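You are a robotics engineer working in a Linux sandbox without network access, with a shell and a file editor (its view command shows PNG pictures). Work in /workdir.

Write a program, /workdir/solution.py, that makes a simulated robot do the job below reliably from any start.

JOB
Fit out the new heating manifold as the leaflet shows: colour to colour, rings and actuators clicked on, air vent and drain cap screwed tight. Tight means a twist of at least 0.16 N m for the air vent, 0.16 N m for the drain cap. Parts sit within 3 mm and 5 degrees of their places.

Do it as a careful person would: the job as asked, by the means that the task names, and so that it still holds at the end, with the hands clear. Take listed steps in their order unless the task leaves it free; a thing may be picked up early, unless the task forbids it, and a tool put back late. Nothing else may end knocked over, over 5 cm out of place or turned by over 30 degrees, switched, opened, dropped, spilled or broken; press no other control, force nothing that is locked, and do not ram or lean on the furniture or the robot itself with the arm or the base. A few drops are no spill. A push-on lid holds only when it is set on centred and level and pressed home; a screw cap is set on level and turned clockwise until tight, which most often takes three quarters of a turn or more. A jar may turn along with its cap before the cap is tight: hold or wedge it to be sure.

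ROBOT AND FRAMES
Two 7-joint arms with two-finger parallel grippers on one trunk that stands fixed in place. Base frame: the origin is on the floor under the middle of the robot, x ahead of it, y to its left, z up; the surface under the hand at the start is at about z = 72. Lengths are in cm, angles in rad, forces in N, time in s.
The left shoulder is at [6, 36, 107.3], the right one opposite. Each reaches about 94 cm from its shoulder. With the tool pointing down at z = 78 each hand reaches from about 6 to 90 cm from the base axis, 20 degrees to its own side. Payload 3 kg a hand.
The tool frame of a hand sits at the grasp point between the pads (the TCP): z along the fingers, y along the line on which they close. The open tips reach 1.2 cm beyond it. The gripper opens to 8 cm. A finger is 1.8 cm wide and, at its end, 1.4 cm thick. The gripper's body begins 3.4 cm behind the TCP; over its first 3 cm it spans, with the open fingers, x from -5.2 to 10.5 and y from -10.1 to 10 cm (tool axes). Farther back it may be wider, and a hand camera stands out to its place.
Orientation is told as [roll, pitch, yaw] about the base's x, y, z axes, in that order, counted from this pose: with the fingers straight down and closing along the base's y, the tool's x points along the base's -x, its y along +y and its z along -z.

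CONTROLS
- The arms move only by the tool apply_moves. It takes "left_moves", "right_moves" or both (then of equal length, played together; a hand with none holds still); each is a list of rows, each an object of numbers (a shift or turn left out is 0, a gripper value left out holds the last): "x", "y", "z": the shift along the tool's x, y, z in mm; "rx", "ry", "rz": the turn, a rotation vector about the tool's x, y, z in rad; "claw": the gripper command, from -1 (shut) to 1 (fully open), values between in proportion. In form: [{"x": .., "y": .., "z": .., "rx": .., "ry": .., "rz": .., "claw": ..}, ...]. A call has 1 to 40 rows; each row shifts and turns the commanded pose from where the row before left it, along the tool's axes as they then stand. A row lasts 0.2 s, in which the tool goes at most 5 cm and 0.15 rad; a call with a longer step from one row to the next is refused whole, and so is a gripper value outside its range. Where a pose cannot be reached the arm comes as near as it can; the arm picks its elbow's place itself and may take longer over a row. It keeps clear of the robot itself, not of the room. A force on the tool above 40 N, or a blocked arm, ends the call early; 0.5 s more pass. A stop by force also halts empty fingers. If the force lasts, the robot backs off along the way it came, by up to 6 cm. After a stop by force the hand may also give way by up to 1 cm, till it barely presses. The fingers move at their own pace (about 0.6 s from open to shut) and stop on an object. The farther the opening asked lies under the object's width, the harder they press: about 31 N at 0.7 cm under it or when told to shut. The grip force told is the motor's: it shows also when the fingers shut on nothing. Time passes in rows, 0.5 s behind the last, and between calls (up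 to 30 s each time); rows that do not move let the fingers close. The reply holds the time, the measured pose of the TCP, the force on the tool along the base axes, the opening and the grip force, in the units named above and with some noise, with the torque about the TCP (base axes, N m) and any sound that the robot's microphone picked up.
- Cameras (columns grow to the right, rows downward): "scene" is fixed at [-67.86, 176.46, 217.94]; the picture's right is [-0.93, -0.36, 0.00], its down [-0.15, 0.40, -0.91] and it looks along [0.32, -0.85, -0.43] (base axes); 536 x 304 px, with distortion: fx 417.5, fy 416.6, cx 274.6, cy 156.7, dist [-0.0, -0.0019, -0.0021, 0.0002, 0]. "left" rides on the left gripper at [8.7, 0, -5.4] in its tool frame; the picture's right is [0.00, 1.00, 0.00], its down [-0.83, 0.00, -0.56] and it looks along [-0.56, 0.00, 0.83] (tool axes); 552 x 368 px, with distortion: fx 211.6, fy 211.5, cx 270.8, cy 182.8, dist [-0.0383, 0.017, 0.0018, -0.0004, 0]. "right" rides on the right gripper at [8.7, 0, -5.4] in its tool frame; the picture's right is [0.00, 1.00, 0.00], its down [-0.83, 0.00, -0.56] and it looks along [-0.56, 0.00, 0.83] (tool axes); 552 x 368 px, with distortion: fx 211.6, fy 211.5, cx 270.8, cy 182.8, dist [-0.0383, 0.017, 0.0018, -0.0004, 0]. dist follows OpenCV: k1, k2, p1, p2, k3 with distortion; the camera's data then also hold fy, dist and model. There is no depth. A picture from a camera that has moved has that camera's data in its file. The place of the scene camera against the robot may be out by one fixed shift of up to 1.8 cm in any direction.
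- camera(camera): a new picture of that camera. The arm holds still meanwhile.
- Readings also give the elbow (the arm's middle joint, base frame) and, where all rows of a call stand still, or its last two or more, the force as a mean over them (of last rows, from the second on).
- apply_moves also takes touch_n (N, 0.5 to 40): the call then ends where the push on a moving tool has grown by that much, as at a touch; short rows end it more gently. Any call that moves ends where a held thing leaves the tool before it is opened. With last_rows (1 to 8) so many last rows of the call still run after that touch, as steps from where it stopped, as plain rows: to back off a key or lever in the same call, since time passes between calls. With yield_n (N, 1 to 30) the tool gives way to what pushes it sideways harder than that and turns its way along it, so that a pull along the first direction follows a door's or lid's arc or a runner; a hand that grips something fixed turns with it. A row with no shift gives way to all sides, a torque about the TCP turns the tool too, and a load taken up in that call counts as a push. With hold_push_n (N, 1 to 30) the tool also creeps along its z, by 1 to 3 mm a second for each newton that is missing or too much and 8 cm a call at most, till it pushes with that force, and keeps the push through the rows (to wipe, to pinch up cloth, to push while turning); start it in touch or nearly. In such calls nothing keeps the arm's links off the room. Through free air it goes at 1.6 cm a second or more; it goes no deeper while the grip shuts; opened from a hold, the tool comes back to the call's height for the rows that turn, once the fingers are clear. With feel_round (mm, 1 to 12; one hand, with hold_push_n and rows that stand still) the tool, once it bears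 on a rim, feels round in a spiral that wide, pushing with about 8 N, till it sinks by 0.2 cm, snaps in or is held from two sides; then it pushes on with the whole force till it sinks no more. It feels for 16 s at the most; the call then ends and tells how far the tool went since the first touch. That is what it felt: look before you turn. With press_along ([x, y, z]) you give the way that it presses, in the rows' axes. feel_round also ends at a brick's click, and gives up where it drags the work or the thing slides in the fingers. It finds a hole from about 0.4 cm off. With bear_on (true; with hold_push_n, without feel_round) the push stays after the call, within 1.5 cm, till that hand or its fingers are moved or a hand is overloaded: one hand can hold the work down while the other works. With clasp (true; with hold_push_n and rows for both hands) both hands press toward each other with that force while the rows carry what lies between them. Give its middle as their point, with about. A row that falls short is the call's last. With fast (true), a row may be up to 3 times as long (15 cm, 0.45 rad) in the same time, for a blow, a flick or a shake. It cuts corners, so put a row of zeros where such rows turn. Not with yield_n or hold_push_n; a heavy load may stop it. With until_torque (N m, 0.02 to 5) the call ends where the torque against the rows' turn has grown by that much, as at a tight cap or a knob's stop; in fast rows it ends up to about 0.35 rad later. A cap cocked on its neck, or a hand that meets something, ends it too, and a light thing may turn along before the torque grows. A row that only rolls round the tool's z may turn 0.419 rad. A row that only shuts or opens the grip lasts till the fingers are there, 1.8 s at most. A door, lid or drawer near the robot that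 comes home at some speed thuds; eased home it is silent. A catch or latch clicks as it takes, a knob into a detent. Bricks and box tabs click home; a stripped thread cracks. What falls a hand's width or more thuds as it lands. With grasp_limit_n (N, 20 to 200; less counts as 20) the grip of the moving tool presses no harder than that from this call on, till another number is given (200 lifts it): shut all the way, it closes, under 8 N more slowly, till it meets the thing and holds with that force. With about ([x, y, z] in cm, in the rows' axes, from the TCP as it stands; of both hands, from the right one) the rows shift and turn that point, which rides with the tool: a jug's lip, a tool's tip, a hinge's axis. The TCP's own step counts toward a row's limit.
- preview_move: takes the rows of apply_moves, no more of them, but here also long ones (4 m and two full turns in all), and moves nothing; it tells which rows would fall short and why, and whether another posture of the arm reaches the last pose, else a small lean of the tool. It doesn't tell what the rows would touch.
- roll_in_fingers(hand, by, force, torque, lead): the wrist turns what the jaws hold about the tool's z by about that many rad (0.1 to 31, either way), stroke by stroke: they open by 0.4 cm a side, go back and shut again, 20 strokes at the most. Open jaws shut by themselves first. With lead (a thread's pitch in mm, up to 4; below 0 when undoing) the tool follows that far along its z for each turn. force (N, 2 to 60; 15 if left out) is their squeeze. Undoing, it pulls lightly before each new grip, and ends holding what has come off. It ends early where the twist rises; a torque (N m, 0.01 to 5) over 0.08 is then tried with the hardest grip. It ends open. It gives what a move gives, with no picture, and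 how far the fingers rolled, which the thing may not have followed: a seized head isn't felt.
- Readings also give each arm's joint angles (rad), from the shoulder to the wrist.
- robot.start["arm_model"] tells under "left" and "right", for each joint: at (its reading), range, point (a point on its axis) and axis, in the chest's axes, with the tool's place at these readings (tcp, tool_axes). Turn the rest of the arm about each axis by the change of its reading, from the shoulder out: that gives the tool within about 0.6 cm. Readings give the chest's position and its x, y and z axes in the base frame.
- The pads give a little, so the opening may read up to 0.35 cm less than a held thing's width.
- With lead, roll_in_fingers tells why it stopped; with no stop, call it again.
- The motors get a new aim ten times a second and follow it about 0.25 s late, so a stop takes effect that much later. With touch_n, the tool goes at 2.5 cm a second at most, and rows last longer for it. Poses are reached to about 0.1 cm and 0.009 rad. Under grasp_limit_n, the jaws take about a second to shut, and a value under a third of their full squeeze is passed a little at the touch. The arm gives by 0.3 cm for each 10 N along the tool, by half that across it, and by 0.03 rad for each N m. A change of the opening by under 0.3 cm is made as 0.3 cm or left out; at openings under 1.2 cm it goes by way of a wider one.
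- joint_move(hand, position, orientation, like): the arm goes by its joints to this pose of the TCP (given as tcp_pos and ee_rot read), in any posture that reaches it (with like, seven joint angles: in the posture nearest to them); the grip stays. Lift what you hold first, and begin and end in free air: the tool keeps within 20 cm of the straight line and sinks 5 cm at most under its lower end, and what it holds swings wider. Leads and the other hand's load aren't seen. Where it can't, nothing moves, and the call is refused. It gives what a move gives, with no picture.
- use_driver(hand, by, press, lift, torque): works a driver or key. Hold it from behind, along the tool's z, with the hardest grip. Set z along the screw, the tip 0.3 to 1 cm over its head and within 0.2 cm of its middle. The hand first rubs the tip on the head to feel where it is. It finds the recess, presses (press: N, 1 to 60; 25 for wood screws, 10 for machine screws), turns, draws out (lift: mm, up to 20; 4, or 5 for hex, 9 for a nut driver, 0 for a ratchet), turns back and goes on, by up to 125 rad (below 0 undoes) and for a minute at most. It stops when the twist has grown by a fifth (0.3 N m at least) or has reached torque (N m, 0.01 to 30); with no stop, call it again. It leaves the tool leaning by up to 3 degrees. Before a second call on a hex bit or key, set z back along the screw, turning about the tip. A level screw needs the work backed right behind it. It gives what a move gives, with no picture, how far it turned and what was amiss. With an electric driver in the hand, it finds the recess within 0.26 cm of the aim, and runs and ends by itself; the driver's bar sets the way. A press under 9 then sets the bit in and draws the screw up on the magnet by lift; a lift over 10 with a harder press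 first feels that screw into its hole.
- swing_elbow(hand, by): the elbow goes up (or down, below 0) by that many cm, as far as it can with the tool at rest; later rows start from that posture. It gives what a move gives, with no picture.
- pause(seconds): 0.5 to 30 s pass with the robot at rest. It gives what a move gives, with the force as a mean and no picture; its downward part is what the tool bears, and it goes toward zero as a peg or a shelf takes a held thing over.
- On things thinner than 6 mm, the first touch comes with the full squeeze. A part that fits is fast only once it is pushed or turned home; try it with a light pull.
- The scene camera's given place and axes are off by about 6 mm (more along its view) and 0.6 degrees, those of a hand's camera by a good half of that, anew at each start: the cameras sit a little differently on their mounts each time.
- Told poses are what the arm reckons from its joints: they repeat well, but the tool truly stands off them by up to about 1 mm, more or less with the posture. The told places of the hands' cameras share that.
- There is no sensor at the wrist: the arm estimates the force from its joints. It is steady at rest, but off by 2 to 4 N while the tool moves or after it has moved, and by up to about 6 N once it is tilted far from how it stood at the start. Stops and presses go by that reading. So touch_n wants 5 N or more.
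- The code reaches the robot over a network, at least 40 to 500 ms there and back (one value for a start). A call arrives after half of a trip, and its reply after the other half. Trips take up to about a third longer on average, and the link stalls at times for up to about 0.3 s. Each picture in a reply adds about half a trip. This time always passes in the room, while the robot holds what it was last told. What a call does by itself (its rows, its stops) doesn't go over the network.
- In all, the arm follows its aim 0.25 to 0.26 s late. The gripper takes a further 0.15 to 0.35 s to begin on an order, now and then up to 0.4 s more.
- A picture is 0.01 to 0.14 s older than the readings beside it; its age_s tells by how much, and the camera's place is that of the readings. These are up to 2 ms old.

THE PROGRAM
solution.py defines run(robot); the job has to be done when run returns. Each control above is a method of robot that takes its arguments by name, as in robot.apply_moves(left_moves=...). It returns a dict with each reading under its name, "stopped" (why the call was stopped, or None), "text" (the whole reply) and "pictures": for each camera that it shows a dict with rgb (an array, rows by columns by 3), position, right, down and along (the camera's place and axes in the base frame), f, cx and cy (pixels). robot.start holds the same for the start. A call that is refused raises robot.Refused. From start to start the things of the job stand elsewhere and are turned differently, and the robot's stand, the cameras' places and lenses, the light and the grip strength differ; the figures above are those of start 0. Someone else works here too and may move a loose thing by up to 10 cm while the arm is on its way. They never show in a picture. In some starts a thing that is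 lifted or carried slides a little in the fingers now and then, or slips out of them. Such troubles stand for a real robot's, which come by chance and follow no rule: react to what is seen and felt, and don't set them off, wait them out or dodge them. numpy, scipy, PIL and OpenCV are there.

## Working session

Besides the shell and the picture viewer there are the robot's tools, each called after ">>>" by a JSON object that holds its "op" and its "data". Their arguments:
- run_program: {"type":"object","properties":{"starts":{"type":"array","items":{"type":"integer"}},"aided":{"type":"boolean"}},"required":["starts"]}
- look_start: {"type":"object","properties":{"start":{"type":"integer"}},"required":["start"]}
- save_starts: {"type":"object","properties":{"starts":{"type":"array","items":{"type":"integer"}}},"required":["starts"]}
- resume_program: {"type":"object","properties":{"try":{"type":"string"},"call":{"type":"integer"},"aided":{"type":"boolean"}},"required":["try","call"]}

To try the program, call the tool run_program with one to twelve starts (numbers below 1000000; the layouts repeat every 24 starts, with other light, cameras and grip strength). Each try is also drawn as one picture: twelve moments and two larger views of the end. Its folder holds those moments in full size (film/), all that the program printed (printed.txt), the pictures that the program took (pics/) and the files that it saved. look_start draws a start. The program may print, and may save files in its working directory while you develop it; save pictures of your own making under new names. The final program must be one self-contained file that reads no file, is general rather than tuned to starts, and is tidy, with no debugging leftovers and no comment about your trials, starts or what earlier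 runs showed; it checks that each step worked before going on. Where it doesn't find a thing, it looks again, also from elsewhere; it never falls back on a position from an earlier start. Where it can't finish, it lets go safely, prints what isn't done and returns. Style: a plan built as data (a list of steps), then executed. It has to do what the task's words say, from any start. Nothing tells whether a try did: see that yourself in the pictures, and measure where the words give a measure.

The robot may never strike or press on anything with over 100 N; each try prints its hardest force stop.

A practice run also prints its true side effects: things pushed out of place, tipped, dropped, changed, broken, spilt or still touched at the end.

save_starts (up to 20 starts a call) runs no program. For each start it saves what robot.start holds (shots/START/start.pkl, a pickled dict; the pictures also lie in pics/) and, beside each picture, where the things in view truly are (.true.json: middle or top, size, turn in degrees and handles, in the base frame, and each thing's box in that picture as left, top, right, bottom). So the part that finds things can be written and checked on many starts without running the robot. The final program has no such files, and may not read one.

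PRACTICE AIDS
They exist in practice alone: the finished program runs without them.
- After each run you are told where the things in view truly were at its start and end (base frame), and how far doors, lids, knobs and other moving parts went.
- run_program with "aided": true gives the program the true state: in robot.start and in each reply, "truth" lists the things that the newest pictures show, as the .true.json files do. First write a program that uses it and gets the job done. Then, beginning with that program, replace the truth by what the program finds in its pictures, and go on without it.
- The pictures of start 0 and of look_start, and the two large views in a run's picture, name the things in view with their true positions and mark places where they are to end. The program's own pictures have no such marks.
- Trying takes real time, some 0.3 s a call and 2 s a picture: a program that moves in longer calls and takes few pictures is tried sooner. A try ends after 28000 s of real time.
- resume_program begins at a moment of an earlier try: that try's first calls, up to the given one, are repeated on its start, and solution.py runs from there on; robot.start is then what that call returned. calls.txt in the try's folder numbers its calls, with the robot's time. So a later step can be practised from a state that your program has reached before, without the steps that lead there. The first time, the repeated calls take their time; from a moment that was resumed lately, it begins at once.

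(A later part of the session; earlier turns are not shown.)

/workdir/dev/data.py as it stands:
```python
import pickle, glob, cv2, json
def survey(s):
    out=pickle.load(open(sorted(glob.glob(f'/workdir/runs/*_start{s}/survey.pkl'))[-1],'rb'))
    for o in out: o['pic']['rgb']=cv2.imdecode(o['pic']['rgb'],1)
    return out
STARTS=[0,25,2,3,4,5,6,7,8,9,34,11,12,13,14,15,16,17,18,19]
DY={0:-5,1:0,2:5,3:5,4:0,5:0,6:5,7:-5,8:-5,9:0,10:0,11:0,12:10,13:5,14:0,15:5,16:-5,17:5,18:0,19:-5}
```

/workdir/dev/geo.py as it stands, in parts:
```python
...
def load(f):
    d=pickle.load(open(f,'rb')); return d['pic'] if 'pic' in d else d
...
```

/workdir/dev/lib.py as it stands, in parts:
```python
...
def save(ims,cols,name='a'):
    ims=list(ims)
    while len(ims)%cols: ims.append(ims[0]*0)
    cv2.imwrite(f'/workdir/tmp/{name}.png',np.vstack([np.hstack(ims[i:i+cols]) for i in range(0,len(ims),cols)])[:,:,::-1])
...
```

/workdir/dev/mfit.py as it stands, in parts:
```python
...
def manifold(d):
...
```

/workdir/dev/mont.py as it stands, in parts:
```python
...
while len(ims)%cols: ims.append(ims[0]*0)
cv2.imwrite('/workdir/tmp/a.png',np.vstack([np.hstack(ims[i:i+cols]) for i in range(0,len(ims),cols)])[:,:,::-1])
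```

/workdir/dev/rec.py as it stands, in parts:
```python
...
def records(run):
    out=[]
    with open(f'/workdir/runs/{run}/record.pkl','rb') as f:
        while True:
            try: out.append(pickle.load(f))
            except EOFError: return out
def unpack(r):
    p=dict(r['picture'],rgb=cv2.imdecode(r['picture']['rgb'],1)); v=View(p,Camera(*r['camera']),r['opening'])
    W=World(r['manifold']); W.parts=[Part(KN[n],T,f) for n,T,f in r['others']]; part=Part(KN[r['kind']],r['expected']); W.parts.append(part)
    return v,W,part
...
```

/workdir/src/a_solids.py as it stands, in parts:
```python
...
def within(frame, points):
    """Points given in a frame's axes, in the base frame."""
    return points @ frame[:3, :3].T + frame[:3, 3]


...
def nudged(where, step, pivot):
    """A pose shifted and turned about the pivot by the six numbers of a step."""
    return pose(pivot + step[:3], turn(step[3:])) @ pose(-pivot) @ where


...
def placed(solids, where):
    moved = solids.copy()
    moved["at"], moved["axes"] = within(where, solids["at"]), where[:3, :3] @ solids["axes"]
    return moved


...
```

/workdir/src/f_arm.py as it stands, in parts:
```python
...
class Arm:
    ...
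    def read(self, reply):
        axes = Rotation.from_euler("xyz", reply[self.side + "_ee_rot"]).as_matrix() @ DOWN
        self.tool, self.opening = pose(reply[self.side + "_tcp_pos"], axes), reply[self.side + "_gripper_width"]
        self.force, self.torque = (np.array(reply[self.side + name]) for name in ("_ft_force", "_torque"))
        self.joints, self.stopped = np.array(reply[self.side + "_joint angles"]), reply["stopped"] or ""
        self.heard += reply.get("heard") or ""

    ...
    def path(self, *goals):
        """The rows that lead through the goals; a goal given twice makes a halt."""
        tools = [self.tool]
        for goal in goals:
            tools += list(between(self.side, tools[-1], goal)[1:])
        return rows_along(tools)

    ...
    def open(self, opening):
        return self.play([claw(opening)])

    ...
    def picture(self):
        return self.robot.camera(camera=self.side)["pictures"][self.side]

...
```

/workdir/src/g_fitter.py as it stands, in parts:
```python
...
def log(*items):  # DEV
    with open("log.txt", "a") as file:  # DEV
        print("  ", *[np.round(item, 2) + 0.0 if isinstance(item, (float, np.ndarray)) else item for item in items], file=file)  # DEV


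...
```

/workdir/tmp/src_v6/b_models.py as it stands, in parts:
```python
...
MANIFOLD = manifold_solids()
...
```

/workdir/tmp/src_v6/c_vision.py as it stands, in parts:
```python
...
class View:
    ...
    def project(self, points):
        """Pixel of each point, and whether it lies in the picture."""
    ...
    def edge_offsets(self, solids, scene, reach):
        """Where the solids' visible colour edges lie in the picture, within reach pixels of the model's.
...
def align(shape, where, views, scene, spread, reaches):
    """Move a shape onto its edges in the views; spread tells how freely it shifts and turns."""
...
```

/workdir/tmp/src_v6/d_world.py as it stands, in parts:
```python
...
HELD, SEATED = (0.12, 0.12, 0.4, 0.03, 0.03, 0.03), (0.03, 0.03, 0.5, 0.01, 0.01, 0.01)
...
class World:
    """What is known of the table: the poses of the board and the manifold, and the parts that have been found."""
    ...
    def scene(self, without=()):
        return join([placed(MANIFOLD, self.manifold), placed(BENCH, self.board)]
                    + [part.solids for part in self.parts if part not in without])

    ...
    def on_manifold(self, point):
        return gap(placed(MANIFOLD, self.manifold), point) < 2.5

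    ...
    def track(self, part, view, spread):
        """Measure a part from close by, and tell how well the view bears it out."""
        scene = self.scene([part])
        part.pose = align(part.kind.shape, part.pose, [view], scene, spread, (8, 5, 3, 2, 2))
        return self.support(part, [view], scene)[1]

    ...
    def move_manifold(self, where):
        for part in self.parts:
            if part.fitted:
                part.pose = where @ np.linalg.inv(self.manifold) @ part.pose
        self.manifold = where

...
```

```bash
cd /workdir && cat src/c_vision.py; cat dev/t23.py; cat dev/rec.py
```

```text
# ---------------------------------------------------------------- seeing

# Mean and spread of (warmth, tint, brightness) of each material, counted from the board's wood.
PALETTE = np.array([
    [(0.00, 0.00, -0.10), (0.045, 0.030, 0.30)],
    [(-0.22, -0.24, -0.40), (0.035, 0.030, 0.25)],
    [(0.47, -0.05, -0.20), (0.200, 0.055, 0.42)],
    [(-0.27, -0.07, 0.00), (0.070, 0.045, 0.33)],
    [(-0.20, -0.03, -1.15), (0.130, 0.065, 0.25)],
    [(-0.14, 0.78, -0.10), (0.160, 0.250, 0.38)],
    [(0.90, -0.38, 0.10), (0.280, 0.110, 0.30)],
    [(0.15, -0.80, -0.35), (0.170, 0.250, 0.38)],
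    [(-0.80, -0.20, -0.30), (0.160, 0.130, 0.36)]], np.float32)


def tones(rgb):
    """Warmth, tint and brightness of each pixel; a camera's colour cast only shifts them."""
    log = np.log(rgb + 10)
    warmth = log[..., 1] - log[..., 2]
    return np.stack([warmth, log[..., 0] - log[..., 1] - 0.35 * warmth, log.max(-1)], -1)


def densities(tone):
    """How well each material explains each tone; the last column stands for anything else."""
    mean, spread = PALETTE[:, 0], PALETTE[:, 1]
    misfit = 1 + (tone ** 2 @ (spread ** -2).T - 2 * tone @ (mean / spread ** 2).T + ((mean / spread) ** 2).sum(1)) / 5
    return np.concatenate([1 / (np.square(misfit * misfit) * spread.prod(1)), np.ones_like(tone[..., :1])], -1)


def wood_tone(pictures):
    """The tone of the board's wood in one camera: the shift that suits the palette best."""
    tone = np.concatenate([tones(picture["rgb"][4::9, 4::9].astype(np.float32)).reshape(-1, 3)
                           for picture in pictures])
    best, step = np.median(tone, 0), np.array([0.08, 0.06, 0.2])
    moves = np.stack(np.meshgrid(*[np.arange(-2, 3)] * 2, np.arange(-1, 2)), -1).reshape(-1, 3)
    for _ in range(4):
        best = max(best + moves * step, key=lambda shift: np.log(densities(tone - shift).sum(-1)).sum())
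        step /= 2
    return best.astype(np.float32)


@dataclass
class Camera:
    mount: np.ndarray                                      # told pose in the tool frame
    fix: np.ndarray = field(default_factory=pose)          # true pose in the told one
    wood: np.ndarray = None


def camera_pose(picture):
    return pose(picture["position"], np.transpose([picture["right"], picture["down"], picture["along"]]))


class View:
    """One picture of a hand camera, with the odds of each material at each pixel."""

    def __init__(self, picture, camera, opening):
        self.camera, self.told = camera, camera_pose(picture)
        self.picture = picture  # DEV
        self.tool = self.told @ np.linalg.inv(camera.mount)
        self.hand = placed(hand_solids(opening), self.tool)
        self.focal, self.centre = np.array([picture["f"], picture["fy"]]), np.array([picture["cx"], picture["cy"]])
        self.distortion = picture["dist"]
        self.rgb = cv2.GaussianBlur(picture["rgb"].astype(np.float32), (0, 0), 0.6)
        tone = tones(self.rgb) - camera.wood
        density = densities(tone)
        odds = density / density.sum(-1, keepdims=True)
        odds[..., BLACK] += odds[..., PALE] * np.clip(-3 * (tone[..., 2] + 0.2), 0, 0.8)    # black with a sheen
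        odds[..., ANY] = 0
        self.odds = odds.astype(np.float16)

    @property
    def pose(self):
        return self.told @ self.camera.fix

    @property
    def eye(self):
        return self.pose[:3, 3]

    def project(self, points):
        """Pixel of each point, and whether it lies in the picture."""
        local = (points - self.eye) @ self.pose[:3, :3]
        x, y = np.moveaxis(local[..., :2] / np.maximum(local[..., 2:], 0.01), -1, 0)
        k1, k2, p1, p2 = self.distortion[:4]
        r2 = x * x + y * y
        radial = 1 + k1 * r2 + k2 * r2 * r2
        pixel = np.stack([x * radial + 2 * p1 * x * y + p2 * (r2 + 2 * x * x),
                          y * radial + 2 * p2 * x * y + p1 * (r2 + 2 * y * y)], -1) * self.focal + self.centre
        size = np.array(self.rgb.shape[1::-1])
        return pixel, (local[..., 2] > 1) & (r2 < 3) & ((pixel > 2) & (pixel < size - 3)).all(-1)

    def shows(self, point, scene):
        ahead = point - self.eye
        return self.project(point)[1] and (cast(join([scene, self.hand]), self.eye, unit(ahead)[None])[0][0]
                                           > np.linalg.norm(ahead) - 1.5)

    def odds_at(self, pixel, colour=slice(None)):
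        column, row = np.moveaxis(np.clip(np.rint(pixel), 0, np.array(self.rgb.shape[1::-1]) - 1).astype(int), -1, 0)
        return self.odds[row, column, colour].astype(np.float32)

    def evidence(self, part, scene):
        """Area (cm2) that the part explains better than the scene alone does, and its area in view.

        Its colours spilling past its outline count against it."""
        ahead = part.middle - self.eye
        across = unit(np.cross(ahead, self.pose[:3, 0]))
        steps = np.linspace(-1, 1, 26) * (math.hypot(part.kind.radius, part.kind.height / 2) + 0.5)
        grid = (ahead + steps[:, None, None] * across + steps[:, None] * unit(np.cross(ahead, across))).reshape(-1, 3)
        rays, solids, scene = unit(grid), part.solids, join([scene, self.hand])
        distance, index = cast(solids, self.eye, rays)
        pixel, inside = self.project(self.eye + grid)
        keep = inside & cv2.dilate((index >= 0).reshape(26, 26).astype(np.uint8), np.ones((5, 5))).ravel().astype(bool)
        behind, other = cast(scene, self.eye, rays[keep])
        odds, index, row = self.odds_at(pixel[keep]), index[keep], np.arange(keep.sum())
        before = odds[row, scene["colour"][other]]
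        known = (other >= 0) & (scene["colour"][other] != ANY)
        seen = (other >= 0) & (index >= 0) & (distance[keep] < behind + 0.2)
        gain = odds[row, solids["colour"][index]] - before
        spill = np.maximum(odds[:, list(part.kind.marks)].max(1) - before, 0)[known & (index < 0)]
        return np.array([gain[seen].sum() - 0.5 * spill.sum(), seen.sum()]) * (steps[1] - steps[0]) ** 2

    def is_reversed(self, part):
        """Whether the end that faces the camera shows a bore where the part has none, or none where it has one."""
        facing = unit(self.eye - part.middle) @ part.pose[:3, 2]
        if not part.kind.bore or abs(facing) < 0.55:
            return False
        angles = np.linspace(0, 2 * np.pi, 24, endpoint=False)
        circle = np.c_[np.cos(angles), np.sin(angles)] @ part.pose[:3, :2].T
        end = part.pose[:3, 3] + (facing > 0) * part.kind.height * part.pose[:3, 2]
        inner, outer = (ndimage.map_coordinates(self.rgb.sum(-1), self.project(end + radius * circle)[0].T[::-1], order=1)
                        for radius in part.kind.bore)
        log("bore", facing, np.median(inner / outer), np.median(abs(np.log(inner / outer))))  # DEV
        return (np.median(abs(np.log(inner / outer))) > 0.2) == (facing > 0)

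    def outline_match(self, solids, scene):
        """The share of the solids' visible edges that the picture shows in their places."""
        found = self.edge_offsets(solids, scene, 3)
        return found[:, 7] @ np.exp(-0.5 * (found[:, 6] / 1.2) ** 2) / max(len(found), 1)

    def edge_offsets(self, solids, scene, reach):
        """Where the solids' visible colour edges lie in the picture, within reach pixels of the model's.

        Returns rows of (point, pixels per cm of its motion, offset in pixels, weight, outward sign)."""
        eye, everything = self.eye, join([solids, scene, self.hand])
        nearest = np.linalg.norm(solids["at"] - eye, axis=1).min()
        points, tangents, owners = edges(solids, eye, 2.5 * nearest / self.focal[0])
        rays = unit(points - eye)
        sides = unit(np.cross(rays, tangents))
        plus, minus = (cast(everything, eye, unit(rays + sign * sides / self.focal[0]))[1] for sign in (1, -1))
        colour = np.append(everything["colour"], ANY)
        pixel, inside = self.project(points)
        keep = (inside & ((plus == owners) | (minus == owners)) & (colour[plus] != colour[minus])
                & (np.maximum(plus, minus) < len(solids) + len(scene)))
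        if not keep.any():
            return np.zeros((0, 9))
        points, sides, pixel, plus, minus, owners = (a[keep] for a in (points, sides, pixel, plus, minus, owners))
        normal = unit(self.project(points + 0.01 * tangents[keep])[0] - pixel)[:, ::-1] * (1, -1)
        scale = ((self.project(points + 0.01 * sides)[0] - pixel) * normal).sum(1) / 0.01
        steps = np.arange(-reach - 2.5, reach + 2.6, 0.5)
        line = (pixel[:, None] + steps[:, None] * (normal * np.sign(scale)[:, None])[:, None]).astype(np.float32)
        lean = self.odds_at(line, colour[plus][:, None]) - self.odds_at(line, colour[minus][:, None])
        contrast = np.clip((lean[:, 8:] + lean[:, 6:-2] - lean[:, 2:-6] - lean[:, :-8]) / 2, 0, 1)
        shade = cv2.remap(self.rgb, line[..., 0], line[..., 1], cv2.INTER_CUBIC)
        slope = np.linalg.norm(shade[:, 5:-3] - shade[:, 3:-5], axis=2)
        steps, row = steps[4:-4], np.arange(len(points))
        best = np.argmax((contrast * slope * np.exp(-0.5 * (steps / reach) ** 2))[:, 1:-1], 1) + 1
        before, peak, after = (slope[row, best + i] for i in (-1, 0, 1))
        offset = steps[best] + np.clip(0.25 * (after - before) / np.maximum(2 * peak - before - after, 1e-3), -0.5, 0.5)
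        return np.c_[points, sides * abs(scale)[:, None], offset, contrast[row, best], np.where(minus == owners, 1, -1)]


def motion_rows(found, pivot):
    """Change of each edge offset with a shift and a turn about the pivot."""
    return np.c_[found[:, 3:6], np.cross(found[:, :3] - pivot, found[:, 3:6])]


def robust_step(rows, found, spread, drift, reach):
    """The step that best explains the edge offsets, held to a prior that lies drift behind."""
    rows, offset = np.c_[rows, found[:, 8]], found[:, 6]
    prior, drift = np.append(spread, 0.4) ** -2.0, np.append(drift, 0)
    step = np.zeros(rows.shape[1])
    for width in (reach, reach / 2, reach / 4):
        weight = 0.5 * found[:, 7] / (1 + ((offset - rows @ step) / width) ** 2) / max(1, width) ** 2
        step = np.linalg.solve(rows.T * weight @ rows + np.diag(prior), rows.T @ (weight * offset) - prior * drift)
    return step[:-1]


def align(shape, where, views, scene, spread, reaches):
    """Move a shape onto its edges in the views; spread tells how freely it shifts and turns."""
    middle, drift = shape["at"].mean(0), np.zeros(6)
    for reach in reaches:
        pivot = within(where, middle)
        found = np.concatenate([view.edge_offsets(placed(shape, where), scene, reach) for view in views])
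        step = robust_step(motion_rows(found, pivot), found, spread, drift, reach)
        where, drift = nudged(where, step, pivot), drift + step
    return where


def spot_manifold(views):
    """The manifold's rough pose from its row of four coloured labels, or None."""
    x, y = np.arange(50, 105, 0.4), np.arange(-45, 45, 0.4)
    grid = np.stack(np.meshgrid(x, y, BOARD_TOP + 3.6, indexing="ij"), -1)[:, :, 0]
    odds = sum(view.odds_at(pixel) * inside[..., None] for view in views for pixel, inside in [view.project(grid)])
    odds = ndimage.uniform_filter(odds / len(views), (4, 8, 1))
    best = (0, None)
    for yaw in np.arange(-1.5, 1.5, 0.03):
        score = np.prod([ndimage.shift(odds[..., colour], np.array([math.sin(yaw), -math.cos(yaw)]) * along / 0.4,
                                       order=1) for along, colour in CIRCUITS.values()], 0)
        i, j = np.unravel_index(np.argmax(score), score.shape)
        if score[i, j] > max(best[0], 1e-4):
            best = score[i, j], pose((x[i], y[j], BOARD_TOP), turn(UP * yaw))
    return best[1]


def calibrate(manifold, views):
    """Refine the manifold's pose together with the true mounting of the views' camera."""
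    camera, drift = views[0].camera, np.zeros(12)
    spread = np.array([1, 1, 0.01, 2e-4, 2e-4, 0.1] + [0.4] * 3 + [0.006] * 3)
    for reach in (7, 6, 4, 3, 2, 2):
        solids, rest = placed(MANIFOLD, manifold), placed(BENCH, manifold)
        found = [view.edge_offsets(solids, rest, reach) for view in views]
        rows = [np.c_[motion_rows(f, manifold[:3, 3]), -motion_rows(f, view.eye) @ np.kron(np.eye(2), view.pose[:3, :3])]
                for f, view in zip(found, views)]
        step = robust_step(np.concatenate(rows), np.concatenate(found), spread, drift, reach)
        manifold, drift = nudged(manifold, step[:6], manifold[:3, 3]), drift + step
        camera.fix = camera.fix @ pose(step[6:9], turn(step[9:]))
    return manifold

from rec import *
run=sys.argv[1]; R=records(run); ims=[]
for i in map(int,sys.argv[2:]):
    r=R[i]; v,W,p=unpack(r)
    im=crop(v,W,p,2,200).copy(); cv2.putText(im,f"{i} {r['what']}",(3,14),0,.5,(255,255,255),1); ims.append(np.clip(im*1.4,0,255).astype('u1'))
    print(i,r['what'],r['tool'][:3,3].round(2),r['tool'][:3,2].round(2),'foot',r['expected'][:3,3].round(2),r['expected'][:3,2].round(2),'open',r['opening'])
save(ims,3)
from lib import *
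ALL=[CAP,VENT,METER,RING,INSERT,*ACTUATORS.values(),RED_DIAL,BLUE_DIAL]; KN={k.name:k for k in ALL}
def records(run):
    out=[]
    with open(f'/workdir/runs/{run}/record.pkl','rb') as f:
        while True:
            try: out.append(pickle.load(f))
            except EOFError: return out
def unpack(r):
    p=dict(r['picture'],rgb=cv2.imdecode(r['picture']['rgb'],1)); v=View(p,Camera(*r['camera']),r['opening'])
    W=World(r['manifold']); W.parts=[Part(KN[n],T,f) for n,T,f in r['others']]; part=Part(KN[r['kind']],r['expected']); W.parts.append(part)
    return v,W,part
def crop(v,W,part,sc=3,half=110,poses=()):
    im=draw(v,part.solids,sc,W.scene([part]))
    for T in poses: im=draw(v,placed(part.kind.shape,T),sc,W.scene([part]),(255,0,255),im)
    c=((v.project(part.middle)[0]+.5)*sc).astype(int); im=np.pad(im,((half,half),(half,half),(0,0)))
    c=np.clip(c,0,np.array(im.shape[1::-1])-2*half)
    return rot(im[c[1]:c[1]+2*half,c[0]:c[0]+2*half])
import json,os
def pics(run,a,b):
    """Views of the pictures taken in calls a..b, with the cameras as calibrated in the record."""
    cams={}
    for r in records(run): cams[r['side']]=Camera(*r['camera'])
    out=[]
    for f in sorted(glob.glob(f'/workdir/runs/{run}/pics/*.png'),key=lambda f:int(os.path.basename(f).split('_')[0])):
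        n,side=os.path.basename(f)[:-4].split('_')[:2]
        if a<=int(n)<=b and side in cams:
            p=json.load(open(f[:-4]+'.json')); p['rgb']=cv2.imread(f)[:,:,::-1].copy(); v=View(p,cams[side],8); v.n=int(n); out.append(v)
    return out
def surveys(run):
    out=[]
    with open(f'/workdir/runs/{run}/surveys.pkl','rb') as f:
        while True:
            try: out.append(pickle.load(f))
            except EOFError: return out
def open_survey(s):
    views=[View(dict(p,rgb=cv2.imdecode(p['rgb'],1)),Camera(*c),8) for p,c in s['views']]
    W=World(s['manifold']); W.parts=[Part(KN[n],T,f) for n,T,f in s['parts']]
    return views,W
```

```bash
cd /workdir && for s in 82 79; do echo == $s; grep -n "" runs/029_start$s/log.txt | awk '/>> blue thermometer/{f=1} f' | head -24 | cut -c1-170; done; python3 - <<'E'
import re,glob,numpy as np,collections
D=collections.defaultdict(list)
for f in glob.glob('/workdir/runs/02[469]*/log.txt'):
    kind=None; prev=''
    L=open(f).read().splitlines()
    for i,l in enumerate(L):
        m=re.match(r'\s*>> (.*?) (left|right)',l)
        if m: kind=m.group(1)
        m=re.match(r'\s*outline ([\d.]+)',l)
        if m:
            ctx='aim' if L[i-1].split()[0]=='hold' else 'seated' if i+1<len(L) and L[i+1].split()[0]=='seated' else 'other'
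            D[(kind,ctx)].append(float(m.group(1)))
for k,v in sorted(D.items(),key=str):
    if k[1]!='other': print(k,len(v),np.sort(v)[:8],np.median(v))
E
```

```text
== 82
290:   >> blue thermometer left [67.52 37.87 74.3 ] fit [74.89 13.12 77.31] 0.78 lean 0.26 0.26 calls 832
291:   pick 0.76 0.62 shift [ 0.13 -0.11  0.  ] tilt [0. 0. 0.] q [-0.25  0.61  0.22  1.95 -0.22  0.6  -0.68]
292:   grip 3.45 of 3.5 off [ 0.   -0.01  0.01] F [-0.5  0.4  0.8]
293:   hold 0.39 shift [0.15 0.12 0.14] tilt [0. 0.] q [ 0.1   0.87  0.28  1.43 -0.27  0.88 -0.59]
294:   outline 0.41 [0.06 0.03 0.  ]
295:   !! blue thermometer the manifold has moved [74.92 13.11 82.94] calls 844
296:   hold 0.73 shift [ 0.   -0.08  0.  ] tilt [-0.02  0.02] q [-0.11  0.77  0.21  1.76 -0.25  0.63 -0.63]
297:   down [-0.05  0.06  0.14] , as far along as the tool got F [-1.2  1.1  1.1]
298:   outline 0.63 [0.06 0.04 0.  ]
299:   survey [78.8  -0.38 72.9 ] missing []
300:   >> blue thermometer left [71.22 30.25 74.3 ] fit [74.89 13.15 77.31] 0.53 lean 0.26 0.26 calls 881
301:   pick 0.75 0.64 shift [ 0.06 -0.1   0.  ] tilt [0. 0. 0.] q [-0.09  0.7   0.19  1.79 -0.19  0.67 -0.77]
302:   grip 3.46 of 3.5 off [-0.01 -0.04 -0.02] F [0.5 0.1 0.9]
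303:   hold 0.46 shift [0.06 0.1  0.16] tilt [0.01 0.  ] q [ 0.15  0.86  0.22  1.42 -0.21  0.88 -0.62]
304:   outline 0.44 [ 0.01 -0.01  0.  ]
305:   !! blue thermometer the manifold has moved [74.92 13.14 82.87] calls 893
306:   hold 0.69 shift [ 0.05 -0.05  0.  ] tilt [-0.02  0.02] q [-0.04  0.77  0.15  1.76 -0.19  0.63 -0.66]
307:   down [ 0.   -0.04  0.17] , as far along as the tool got F [-0.7  0.5  1. ]
308:   outline 0.64 [0.01 0.01 0.  ]
309:   survey [78.81 -0.37 72.9 ] missing []
310:   >> blue thermometer left [71.31 30.17 74.3 ] fit [74.9  13.15 77.31] 0.52 lean 0.26 0.26 calls 929
311:   pick 0.73 0.63 shift [ 0.1  -0.07  0.  ] tilt [0. 0. 0.] q [-0.01  0.69  0.1   1.78 -0.11  0.67 -0.58]
312:   grip 3.45 of 3.5 off [ 0.02  0.05 -0.02] F [0.8 0.3 0.4]
313:   hold 0.45 shift [0.08 0.08 0.11] tilt [0. 0.] q [ 0.18  0.86  0.18  1.42 -0.18  0.88 -0.64]
== 79
287:   >> blue thermometer left [63.24 34.58 74.3 ] fit [74.76  8.02 77.31] 0.87 lean 0.26 0.26 calls 795
288:   pick 0.77 0.62 shift [-0.04  0.01  0.  ] tilt [0. 0. 0.] q [ 0.02  0.5   0.    2.13  0.    0.51 -0.73]
289:   grip 3.47 of 3.5 off [-0.05 -0.03  0.  ] F [ 0.4 -0.2  1.8]
290:   hold 0.48 shift [-0.09  0.01  0.07] tilt [-0.01  0.01] q [ 0.33  0.91  0.08  1.31 -0.07  0.92 -0.63]
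291:   outline 0.44 [0.09 0.07 0.  ]
292:   !! blue thermometer the manifold has moved [74.84  7.94 82.85] calls 807
293:   hold 0.73 shift [ 0.05 -0.06  0.08] tilt [-0.02  0.02] q [ 0.13  0.78  0.04  1.72 -0.06  0.66 -0.74]
294:   down [0.11 0.03 0.15] , as far along as the tool got F [-2.4 -1.7  1.9]
295:   outline 0.65 [0.21 0.1  0.  ]
296:   survey [78.95 -5.38 72.9 ] missing []
297:   >> blue thermometer left [71.43 25.18 74.3 ] fit [74.99  8.13 77.31] 0.53 lean 0.26 0.26 calls 844
298:   pick 0.75 0.58 shift [-0.12  0.    0.  ] tilt [0. 0. 0.] q [ 0.15  0.71  0.02  1.75 -0.02  0.68 -0.77]
299:   grip 3.49 of 3.5 off [-0.01 -0.04  0.  ] F [ 0.7 -1.2  1. ]
300:   hold 0.51 shift [-0.04 -0.03  0.09] tilt [-0.05 -0.01] q [ 0.33  0.91  0.07  1.31 -0.07  0.92 -0.63]
301:   outline 0.44 [-0.07 -0.12  0.  ]
302:   !! blue thermometer the manifold has moved [75.01  8.15 82.89] calls 859
303:   hold 0.76 shift [ 0.03 -0.05 -0.01] tilt [-0.02  0.02] q [ 0.14  0.79  0.03  1.68  0.    0.71 -0.8 ]
304:   down [ 0.05 -0.04  0.1 ]  F [-2.7 -0.1  3.7]
305:   outline 0.64 [0.   0.02 0.  ]
306:   survey [78.96 -5.36 72.9 ] missing []
307:   >> blue thermometer left [71.52 25.22 74.3 ] fit [75.    8.15 77.31] 0.53 lean 0.26 0.26 calls 895
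308:   pick 0.73 0.55 shift [-0.17 -0.03  0.  ] tilt [0. 0. 0.] q [ 0.18  0.71 -0.02  1.74  0.02  0.69 -0.73]
309:   grip 3.47 of 3.5 off [-0.02  0.1  -0.04] F [ 0.2 -0.2 -0.5]
310:   hold 0.5 shift [-0.1  -0.02  0.19] tilt [-0.01  0.01] q [ 0.35  0.91  0.04  1.31 -0.04  0.92 -0.64]
('air vent', 'aim') 49 [0.35 0.36 0.57 0.58 0.6  0.61 0.61 0.62] 0.71
('air vent', 'seated') 34 [0.63 0.65 0.66 0.66 0.66 0.67 0.67 0.68] 0.71
('blue actuator', 'aim') 32 [0.55 0.57 0.58 0.6  0.61 0.61 0.62 0.62] 0.63
('blue actuator', 'seated') 31 [0.51 0.52 0.54 0.56 0.56 0.56 0.56 0.56] 0.62
('blue thermometer', 'aim') 39 [0.41 0.42 0.43 0.43 0.43 0.43 0.44 0.44] 0.49
('blue thermometer', 'seated') 28 [0.47 0.51 0.53 0.53 0.53 0.53 0.54 0.54] 0.54
('drain cap', 'aim') 36 [0.68 0.7  0.7  0.7  0.71 0.71 0.72 0.72] 0.74
('drain cap', 'seated') 40 [0.55 0.55 0.56 0.57 0.58 0.59 0.59 0.6 ] 0.685
('flow meter', 'aim') 133 [0.68 0.69 0.69 0.69 0.7  0.71 0.71 0.71] 0.77
('flow meter', 'seated') 142 [0.69 0.69 0.69 0.7  0.7  0.7  0.7  0.7 ] 0.76
('green actuator', 'aim') 31 [0.59 0.6  0.6  0.6  0.61 0.61 0.66 0.67] 0.69
('green actuator', 'seated') 31 [0.46 0.53 0.55 0.56 0.56 0.58 0.63 0.64] 0.67
('locking ring', 'aim') 132 [0.68 0.7  0.7  0.7  0.7  0.7  0.7  0.7 ] 0.76
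('locking ring', 'seated') 132 [0.66 0.69 0.7  0.7  0.7  0.7  0.7  0.7 ] 0.75
('red actuator', 'aim') 33 [0.49 0.54 0.55 0.56 0.57 0.58 0.58 0.59] 0.71
('red actuator', 'seated') 31 [0.48 0.52 0.52 0.54 0.54 0.54 0.54 0.55] 0.72
('red thermometer', 'aim') 31 [0.55 0.56 0.59 0.6  0.61 0.61 0.61 0.62] 0.66
('red thermometer', 'seated') 31 [0.52 0.53 0.54 0.55 0.55 0.56 0.56 0.57] 0.59
('valve insert', 'aim') 140 [0.55 0.55 0.56 0.57 0.57 0.57 0.57 0.58] 0.71
('valve insert', 'seated') 146 [0.59 0.59 0.59 0.59 0.6  0.6  0.6  0.6 ] 0.72
('yellow actuator', 'aim') 32 [0.55 0.56 0.58 0.59 0.59 0.59 0.6  0.6 ] 0.66
('yellow actuator', 'seated') 31 [0.51 0.55 0.55 0.57 0.57 0.59 0.61 0.63] 0.65
```

```bash
cd /workdir/dev && grep -n -B3 -A3 "outline 0.3[56]" ../runs/02[469]*/log.txt | cut -c1-200; cat lib.py | head -60; cat > t28.py <<'E'
from rec import *
run=sys.argv[1]; R=[r for r in records(run) if r['kind']=='blue thermometer' and r['what']=='hold']
r=R[0]; v,W,p=unpack(r); W.track(p,v,HELD)
rest=W.scene()[len(MANIFOLD):]
where=align(MANIFOLD,W.manifold,[v],rest,(0.3,0.3,1e-4,1e-4,1e-4,0.01),(8,5,3,2))
f=v.edge_offsets(placed(MANIFOLD,where),rest,3)
im=cv2.resize(v.picture['rgb'],None,fx=2.5,fy=2.5,interpolation=cv2.INTER_CUBIC)
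for row in f:
    c=((v.project(row[:3])[0]+.5)*2.5).astype(int); s=row[7]*np.exp(-.5*(row[6]/1.2)**2)
    cv2.circle(im,tuple(map(int,c)),1,(0,255,0) if s>.5 else (255,0,255) if row[7]<.5 else (255,0,0),-1)
cv2.imwrite('/workdir/tmp/a.png',im[:,:,::-1]); print(len(f),f[:,7].mean())
E
export OMP_NUM_THREADS=1; python3 t28.py 029_start82
```

```text
../runs/024_start42/log.txt-64-   touch 5.79 [-0.03 -0.08] F [-2.  -2.5  0.2] 
../runs/024_start42/log.txt-65-   touch 5.79 [-0.03 -0.08] F [-0.9 -2.1  0.1] 
../runs/024_start42/log.txt-66-   hold 0.48 shift [-0.01 -0.1  -0.1 ] tilt [0.   0.01] q [ 0.01  1.08  0.37  1.1  -0.09  0.87 -1.08]
../runs/024_start42/log.txt:67:   outline 0.36 [-0.22  1.36  0.  ]
../runs/024_start42/log.txt-68-   hold 0.56 shift [ 0.   -0.07 -0.04] tilt [0.01 0.03] q [ 0.02  1.08  0.37  1.09 -0.09  0.88 -1.07]
../runs/024_start42/log.txt:69:   outline 0.35 [0.04 0.95 0.  ]
../runs/024_start42/log.txt-70-   !! air vent something stands over its seat [ 82.94 -13.4   83.72] calls 174
../runs/024_start42/log.txt-71-   short [ 69.54 -29.31  78.78] [ 70.06 -28.74  83.49] [-0.21  0.58  0.31  2.06  0.12  0.23 -0.72]
../runs/024_start42/log.txt-72-   short [ 69.44 -29.21  78.78] [ 70.25 -29.01  84.26] [-0.35  0.6   0.44  2.02  0.07  0.35 -0.97]
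import sys,glob,types,pickle,time
sys.path.insert(0,'/workdir/dev')
src=''.join(open(f).read() for f in sorted(glob.glob('/workdir/src/[a-z]_*.py')))
open('/workdir/tmp/sol.py','w').write(src)
sys.path.insert(0,'/workdir/tmp')
from sol import *
import data
MOUNT=pose((8.7,0,-5.4),np.stack([[0,1,0],[-0.829,0,-0.559],[-0.559,0,0.829]],1))
COL=np.array([(200,150,90),(90,130,110),(255,140,0),(230,230,230),(20,20,20),(255,0,0),(255,255,0),(0,200,0),(0,0,255),(255,0,255)])
def classim(v):
    o=v.odds.astype('f4'); o[...,ANY]=1-o.sum(-1); return cv2.rotate(np.clip(o@COL,0,255).astype('u1'),cv2.ROTATE_180)
def save(ims,cols,name='a'):
    ims=list(ims)
    while len(ims)%cols: ims.append(ims[0]*0)
    cv2.imwrite(f'/workdir/tmp/{name}.png',np.vstack([np.hstack(ims[i:i+cols]) for i in range(0,len(ims),cols)])[:,:,::-1])
def draw(v,S,sc=2,scene=None,col=(0,255,255),im=None):
    if im is None: im=cv2.resize(v.rgb.clip(0,255).astype('u1'),None,fx=sc,fy=sc,interpolation=cv2.INTER_CUBIC)
    if not len(S): return im
    eye=v.eye; P,T,o=edges(S,eye,.1); ray=unit(P-eye); side=unit(np.cross(ray,T))/211*.7; A=join([S,v.hand]+([scene] if scene is not None else []))
    a=cast(A,eye,unit(ray+side))[1]; b=cast(A,eye,unit(ray-side))[1]
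    uv,ins=v.project(P); ok=((a==o)|(b==o))&(a!=b)&ins
    q=((uv[ok]+.5)*sc).astype(int); im[q[:,1],q[:,0]]=col
    return im
def rot(im): return cv2.rotate(im,cv2.ROTATE_180)
def views_of(s):
    S=data.survey(s); V={}
    for h in ('right','left'):
        P=[o['pic'] for o in S if o['hand']==h]; cam=Camera(MOUNT); cam.wood=wood_tone(P[:3]); V[h]=[View(p,cam,8) for p in P]
    return S,V
import sol
sol.log=lambda *a: print('     LOG',*[np.round(i,2) if isinstance(i,(float,np.ndarray)) else i for i in a]) if a[0] in ('reconsidered',) else None
World.point=lambda self,x,y,z=0: within(self.manifold,np.array([x,y,z]))
1087 0.5896653119807082
```

View /workdir/tmp/a.png

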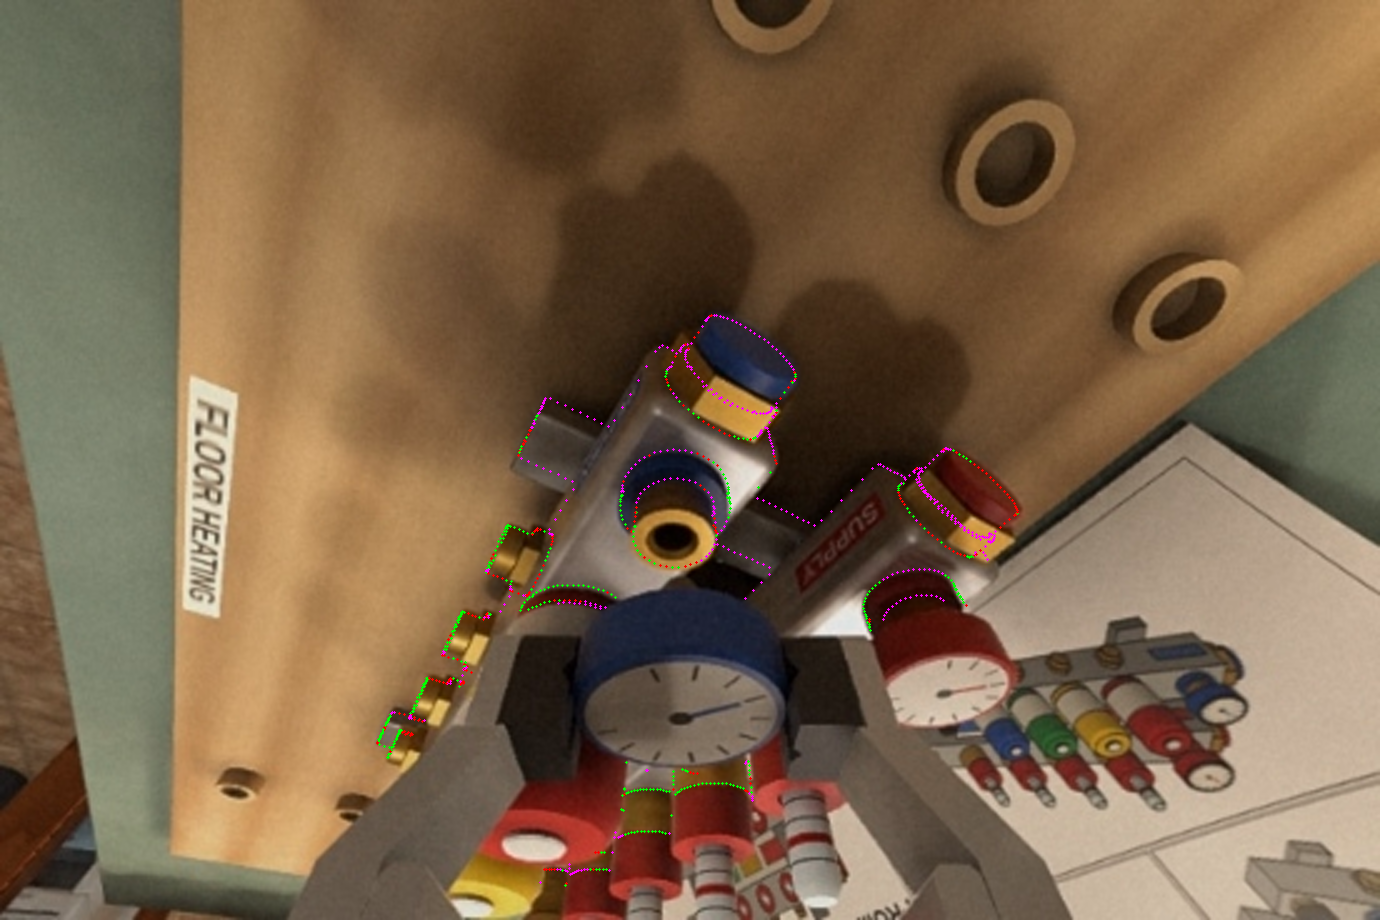

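```bash
cd /workdir/dev && cat > t29.py <<'E'
from rec import *
import random
part_=int(sys.argv[1]); rng=np.random.default_rng(part_); out=[]
runs=[os.path.basename(d) for d in sorted(glob.glob('/workdir/runs/02[69]_*'))][part_::2]
for run in runs:
    R=[r for r in records(run) if r['what'] in('hold','seated') and World(r['manifold']).on_manifold(r['expected'][:3,3])]
    R=[r for r in R if 'thermo' in r['kind']][:4]+[R[i] for i in rng.choice(len(R),5,replace=False)]
    for r in R:
        v,W,p=unpack(r)
        if r['what']=='hold': W.track(p,v,HELD)
        true=None; M0=W.manifold
        for k in range(4):
            if k:
                a=rng.uniform(0,6.28); d=[0,1.2,2.5,6][k]*rng.uniform(.7,1.3)
                W.move_manifold(nudged(true,np.r_[d*np.cos(a),d*np.sin(a),0,0,0,rng.normal()*0.03*k],true[:3,3]))
            rest=W.scene()[len(MANIFOLD):]
            where=align(MANIFOLD,W.manifold,[v],rest,(0.3,0.3,1e-4,1e-4,1e-4,0.01),(8,5,3,2))
            if not k: true=where
            f=v.edge_offsets(placed(MANIFOLD,where),rest,3); g=np.exp(-.5*(f[:,6]/1.2)**2)
            loc=within(np.linalg.inv(true),r['expected'][:3,3])
            out.append((k,np.linalg.norm(within(where,loc)-within(true,loc)),np.linalg.norm(where[:3,3]-W.manifold[:3,3]),f[:,7]@g/max(len(f),1),f[:,7]@g/max(f[:,7].sum(),1),len(f)))
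np.save(f'/workdir/tmp/t29_{part_}.npy',out)
E
export OMP_NUM_THREADS=1; (python3 t29.py 0 & python3 t29.py 1; wait); python3 - <<'E'
import numpy as np
A=np.r_[np.load('/workdir/tmp/t29_0.npy'),np.load('/workdir/tmp/t29_1.npy')]
np.set_printoptions(precision=2,suppress=True)
P=[0,2,10,50,90,98,100]
for name,m in (('true',A[:,0]==0),('recovered',(A[:,0]>0)&(A[:,1]<0.15)),('false',(A[:,1]>0.3))):
    print(name,m.sum()); print(' shift',np.percentile(A[m,2],P)); print(' match',np.percentile(A[m,3],P)); print(' norm ',np.percentile(A[m,4],P))
m=(A[:,1]>0.3)&(A[:,3]>0.3); print(A[m][np.argsort(-A[m,3])][:30])
E
```

```text
Traceback (most recent call last):
  File "/workdir/dev/t29.py", line 7, in <module>
    R=[r for r in R if 'thermo' in r['kind']][:4]+[R[i] for i in rng.choice(len(R),5,replace=False)]
                                                                 ~~~~~~~~~~^^^^^^^^^^^^^^^^^^^^^^^^
  File "numpy/random/_generator.pyx", line 920, in numpy.random._generator.Generator.choice
ValueError: Cannot take a larger sample than population when replace is False
Traceback (most recent call last):
  File "/workdir/dev/t29.py", line 7, in <module>
    R=[r for r in R if 'thermo' in r['kind']][:4]+[R[i] for i in rng.choice(len(R),5,replace=False)]
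                                                                 ~~~~~~~~~~^^^^^^^^^^^^^^^^^^^^^^^^
  File "numpy/random/_generator.pyx", line 920, in numpy.random._generator.Generator.choice
ValueError: Cannot take a larger sample than population when replace is False
Traceback (most recent call last):
  File "<stdin>", line 2, in <module>
FileNotFoundError: [Errno 2] No such file or directory: '/workdir/tmp/t29_0.npy'
```

```bash
cd /workdir/dev && sed -i 's/rng.choice(len(R),5,replace=False)/rng.choice(len(R),min(5,len(R)),replace=False)/' t29.py && export OMP_NUM_THREADS=1; (python3 t29.py 0 & python3 t29.py 1; wait); python3 - <<'E'
import numpy as np
A=np.r_[np.load('/workdir/tmp/t29_0.npy'),np.load('/workdir/tmp/t29_1.npy')]
np.set_printoptions(precision=2,suppress=True)
P=[0,2,10,50,90,98,100]
for name,m in (('true',A[:,0]==0),('recovered',(A[:,0]>0)&(A[:,1]<0.15)),('false',(A[:,1]>0.3))):
    print(name,m.sum()); print(' shift',np.percentile(A[m,2],P)); print(' match',np.percentile(A[m,3],P)); print(' norm ',np.percentile(A[m,4],P))
m=(A[:,1]>0.3)&(A[:,3]>0.3); print(A[m][np.argsort(-A[m,3])][:20])
E
```

```text
true 204
 shift [0.   0.   0.   0.01 0.1  0.15 0.32]
 match [0.39 0.43 0.48 0.65 0.75 0.77 0.79]
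 norm  [0.66 0.67 0.71 0.8  0.84 0.86 0.88]
recovered 94
 shift [0.65 0.84 0.88 1.07 1.33 1.42 1.51]
 match [0.1  0.38 0.42 0.58 0.73 0.75 0.77]
 norm  [0.37 0.61 0.67 0.78 0.84 0.86 0.87]
false 506
 shift [0.02 0.05 0.12 0.33 0.75 1.04 1.28]
 match [0.02 0.03 0.04 0.08 0.16 0.29 0.59]
 norm  [0.28 0.34 0.37 0.43 0.53 0.63 0.81]
[[   3.      5.01    0.31    0.59    0.78 1969.  ]
 [   3.      5.01    0.3     0.48    0.81 2407.  ]
 [   1.      0.5     1.11    0.38    0.62 2004.  ]
 [   1.      0.41    1.06    0.32    0.51  835.  ]
 [   1.      0.54    1.06    0.32    0.56 1108.  ]
 [   1.      0.44    0.86    0.31    0.52 1058.  ]
 [   1.      0.53    1.08    0.31    0.5  1180.  ]
 [   1.      0.43    0.68    0.31    0.54 2374.  ]
 [   2.      2.33    0.5     0.3     0.69 1222.  ]]
```

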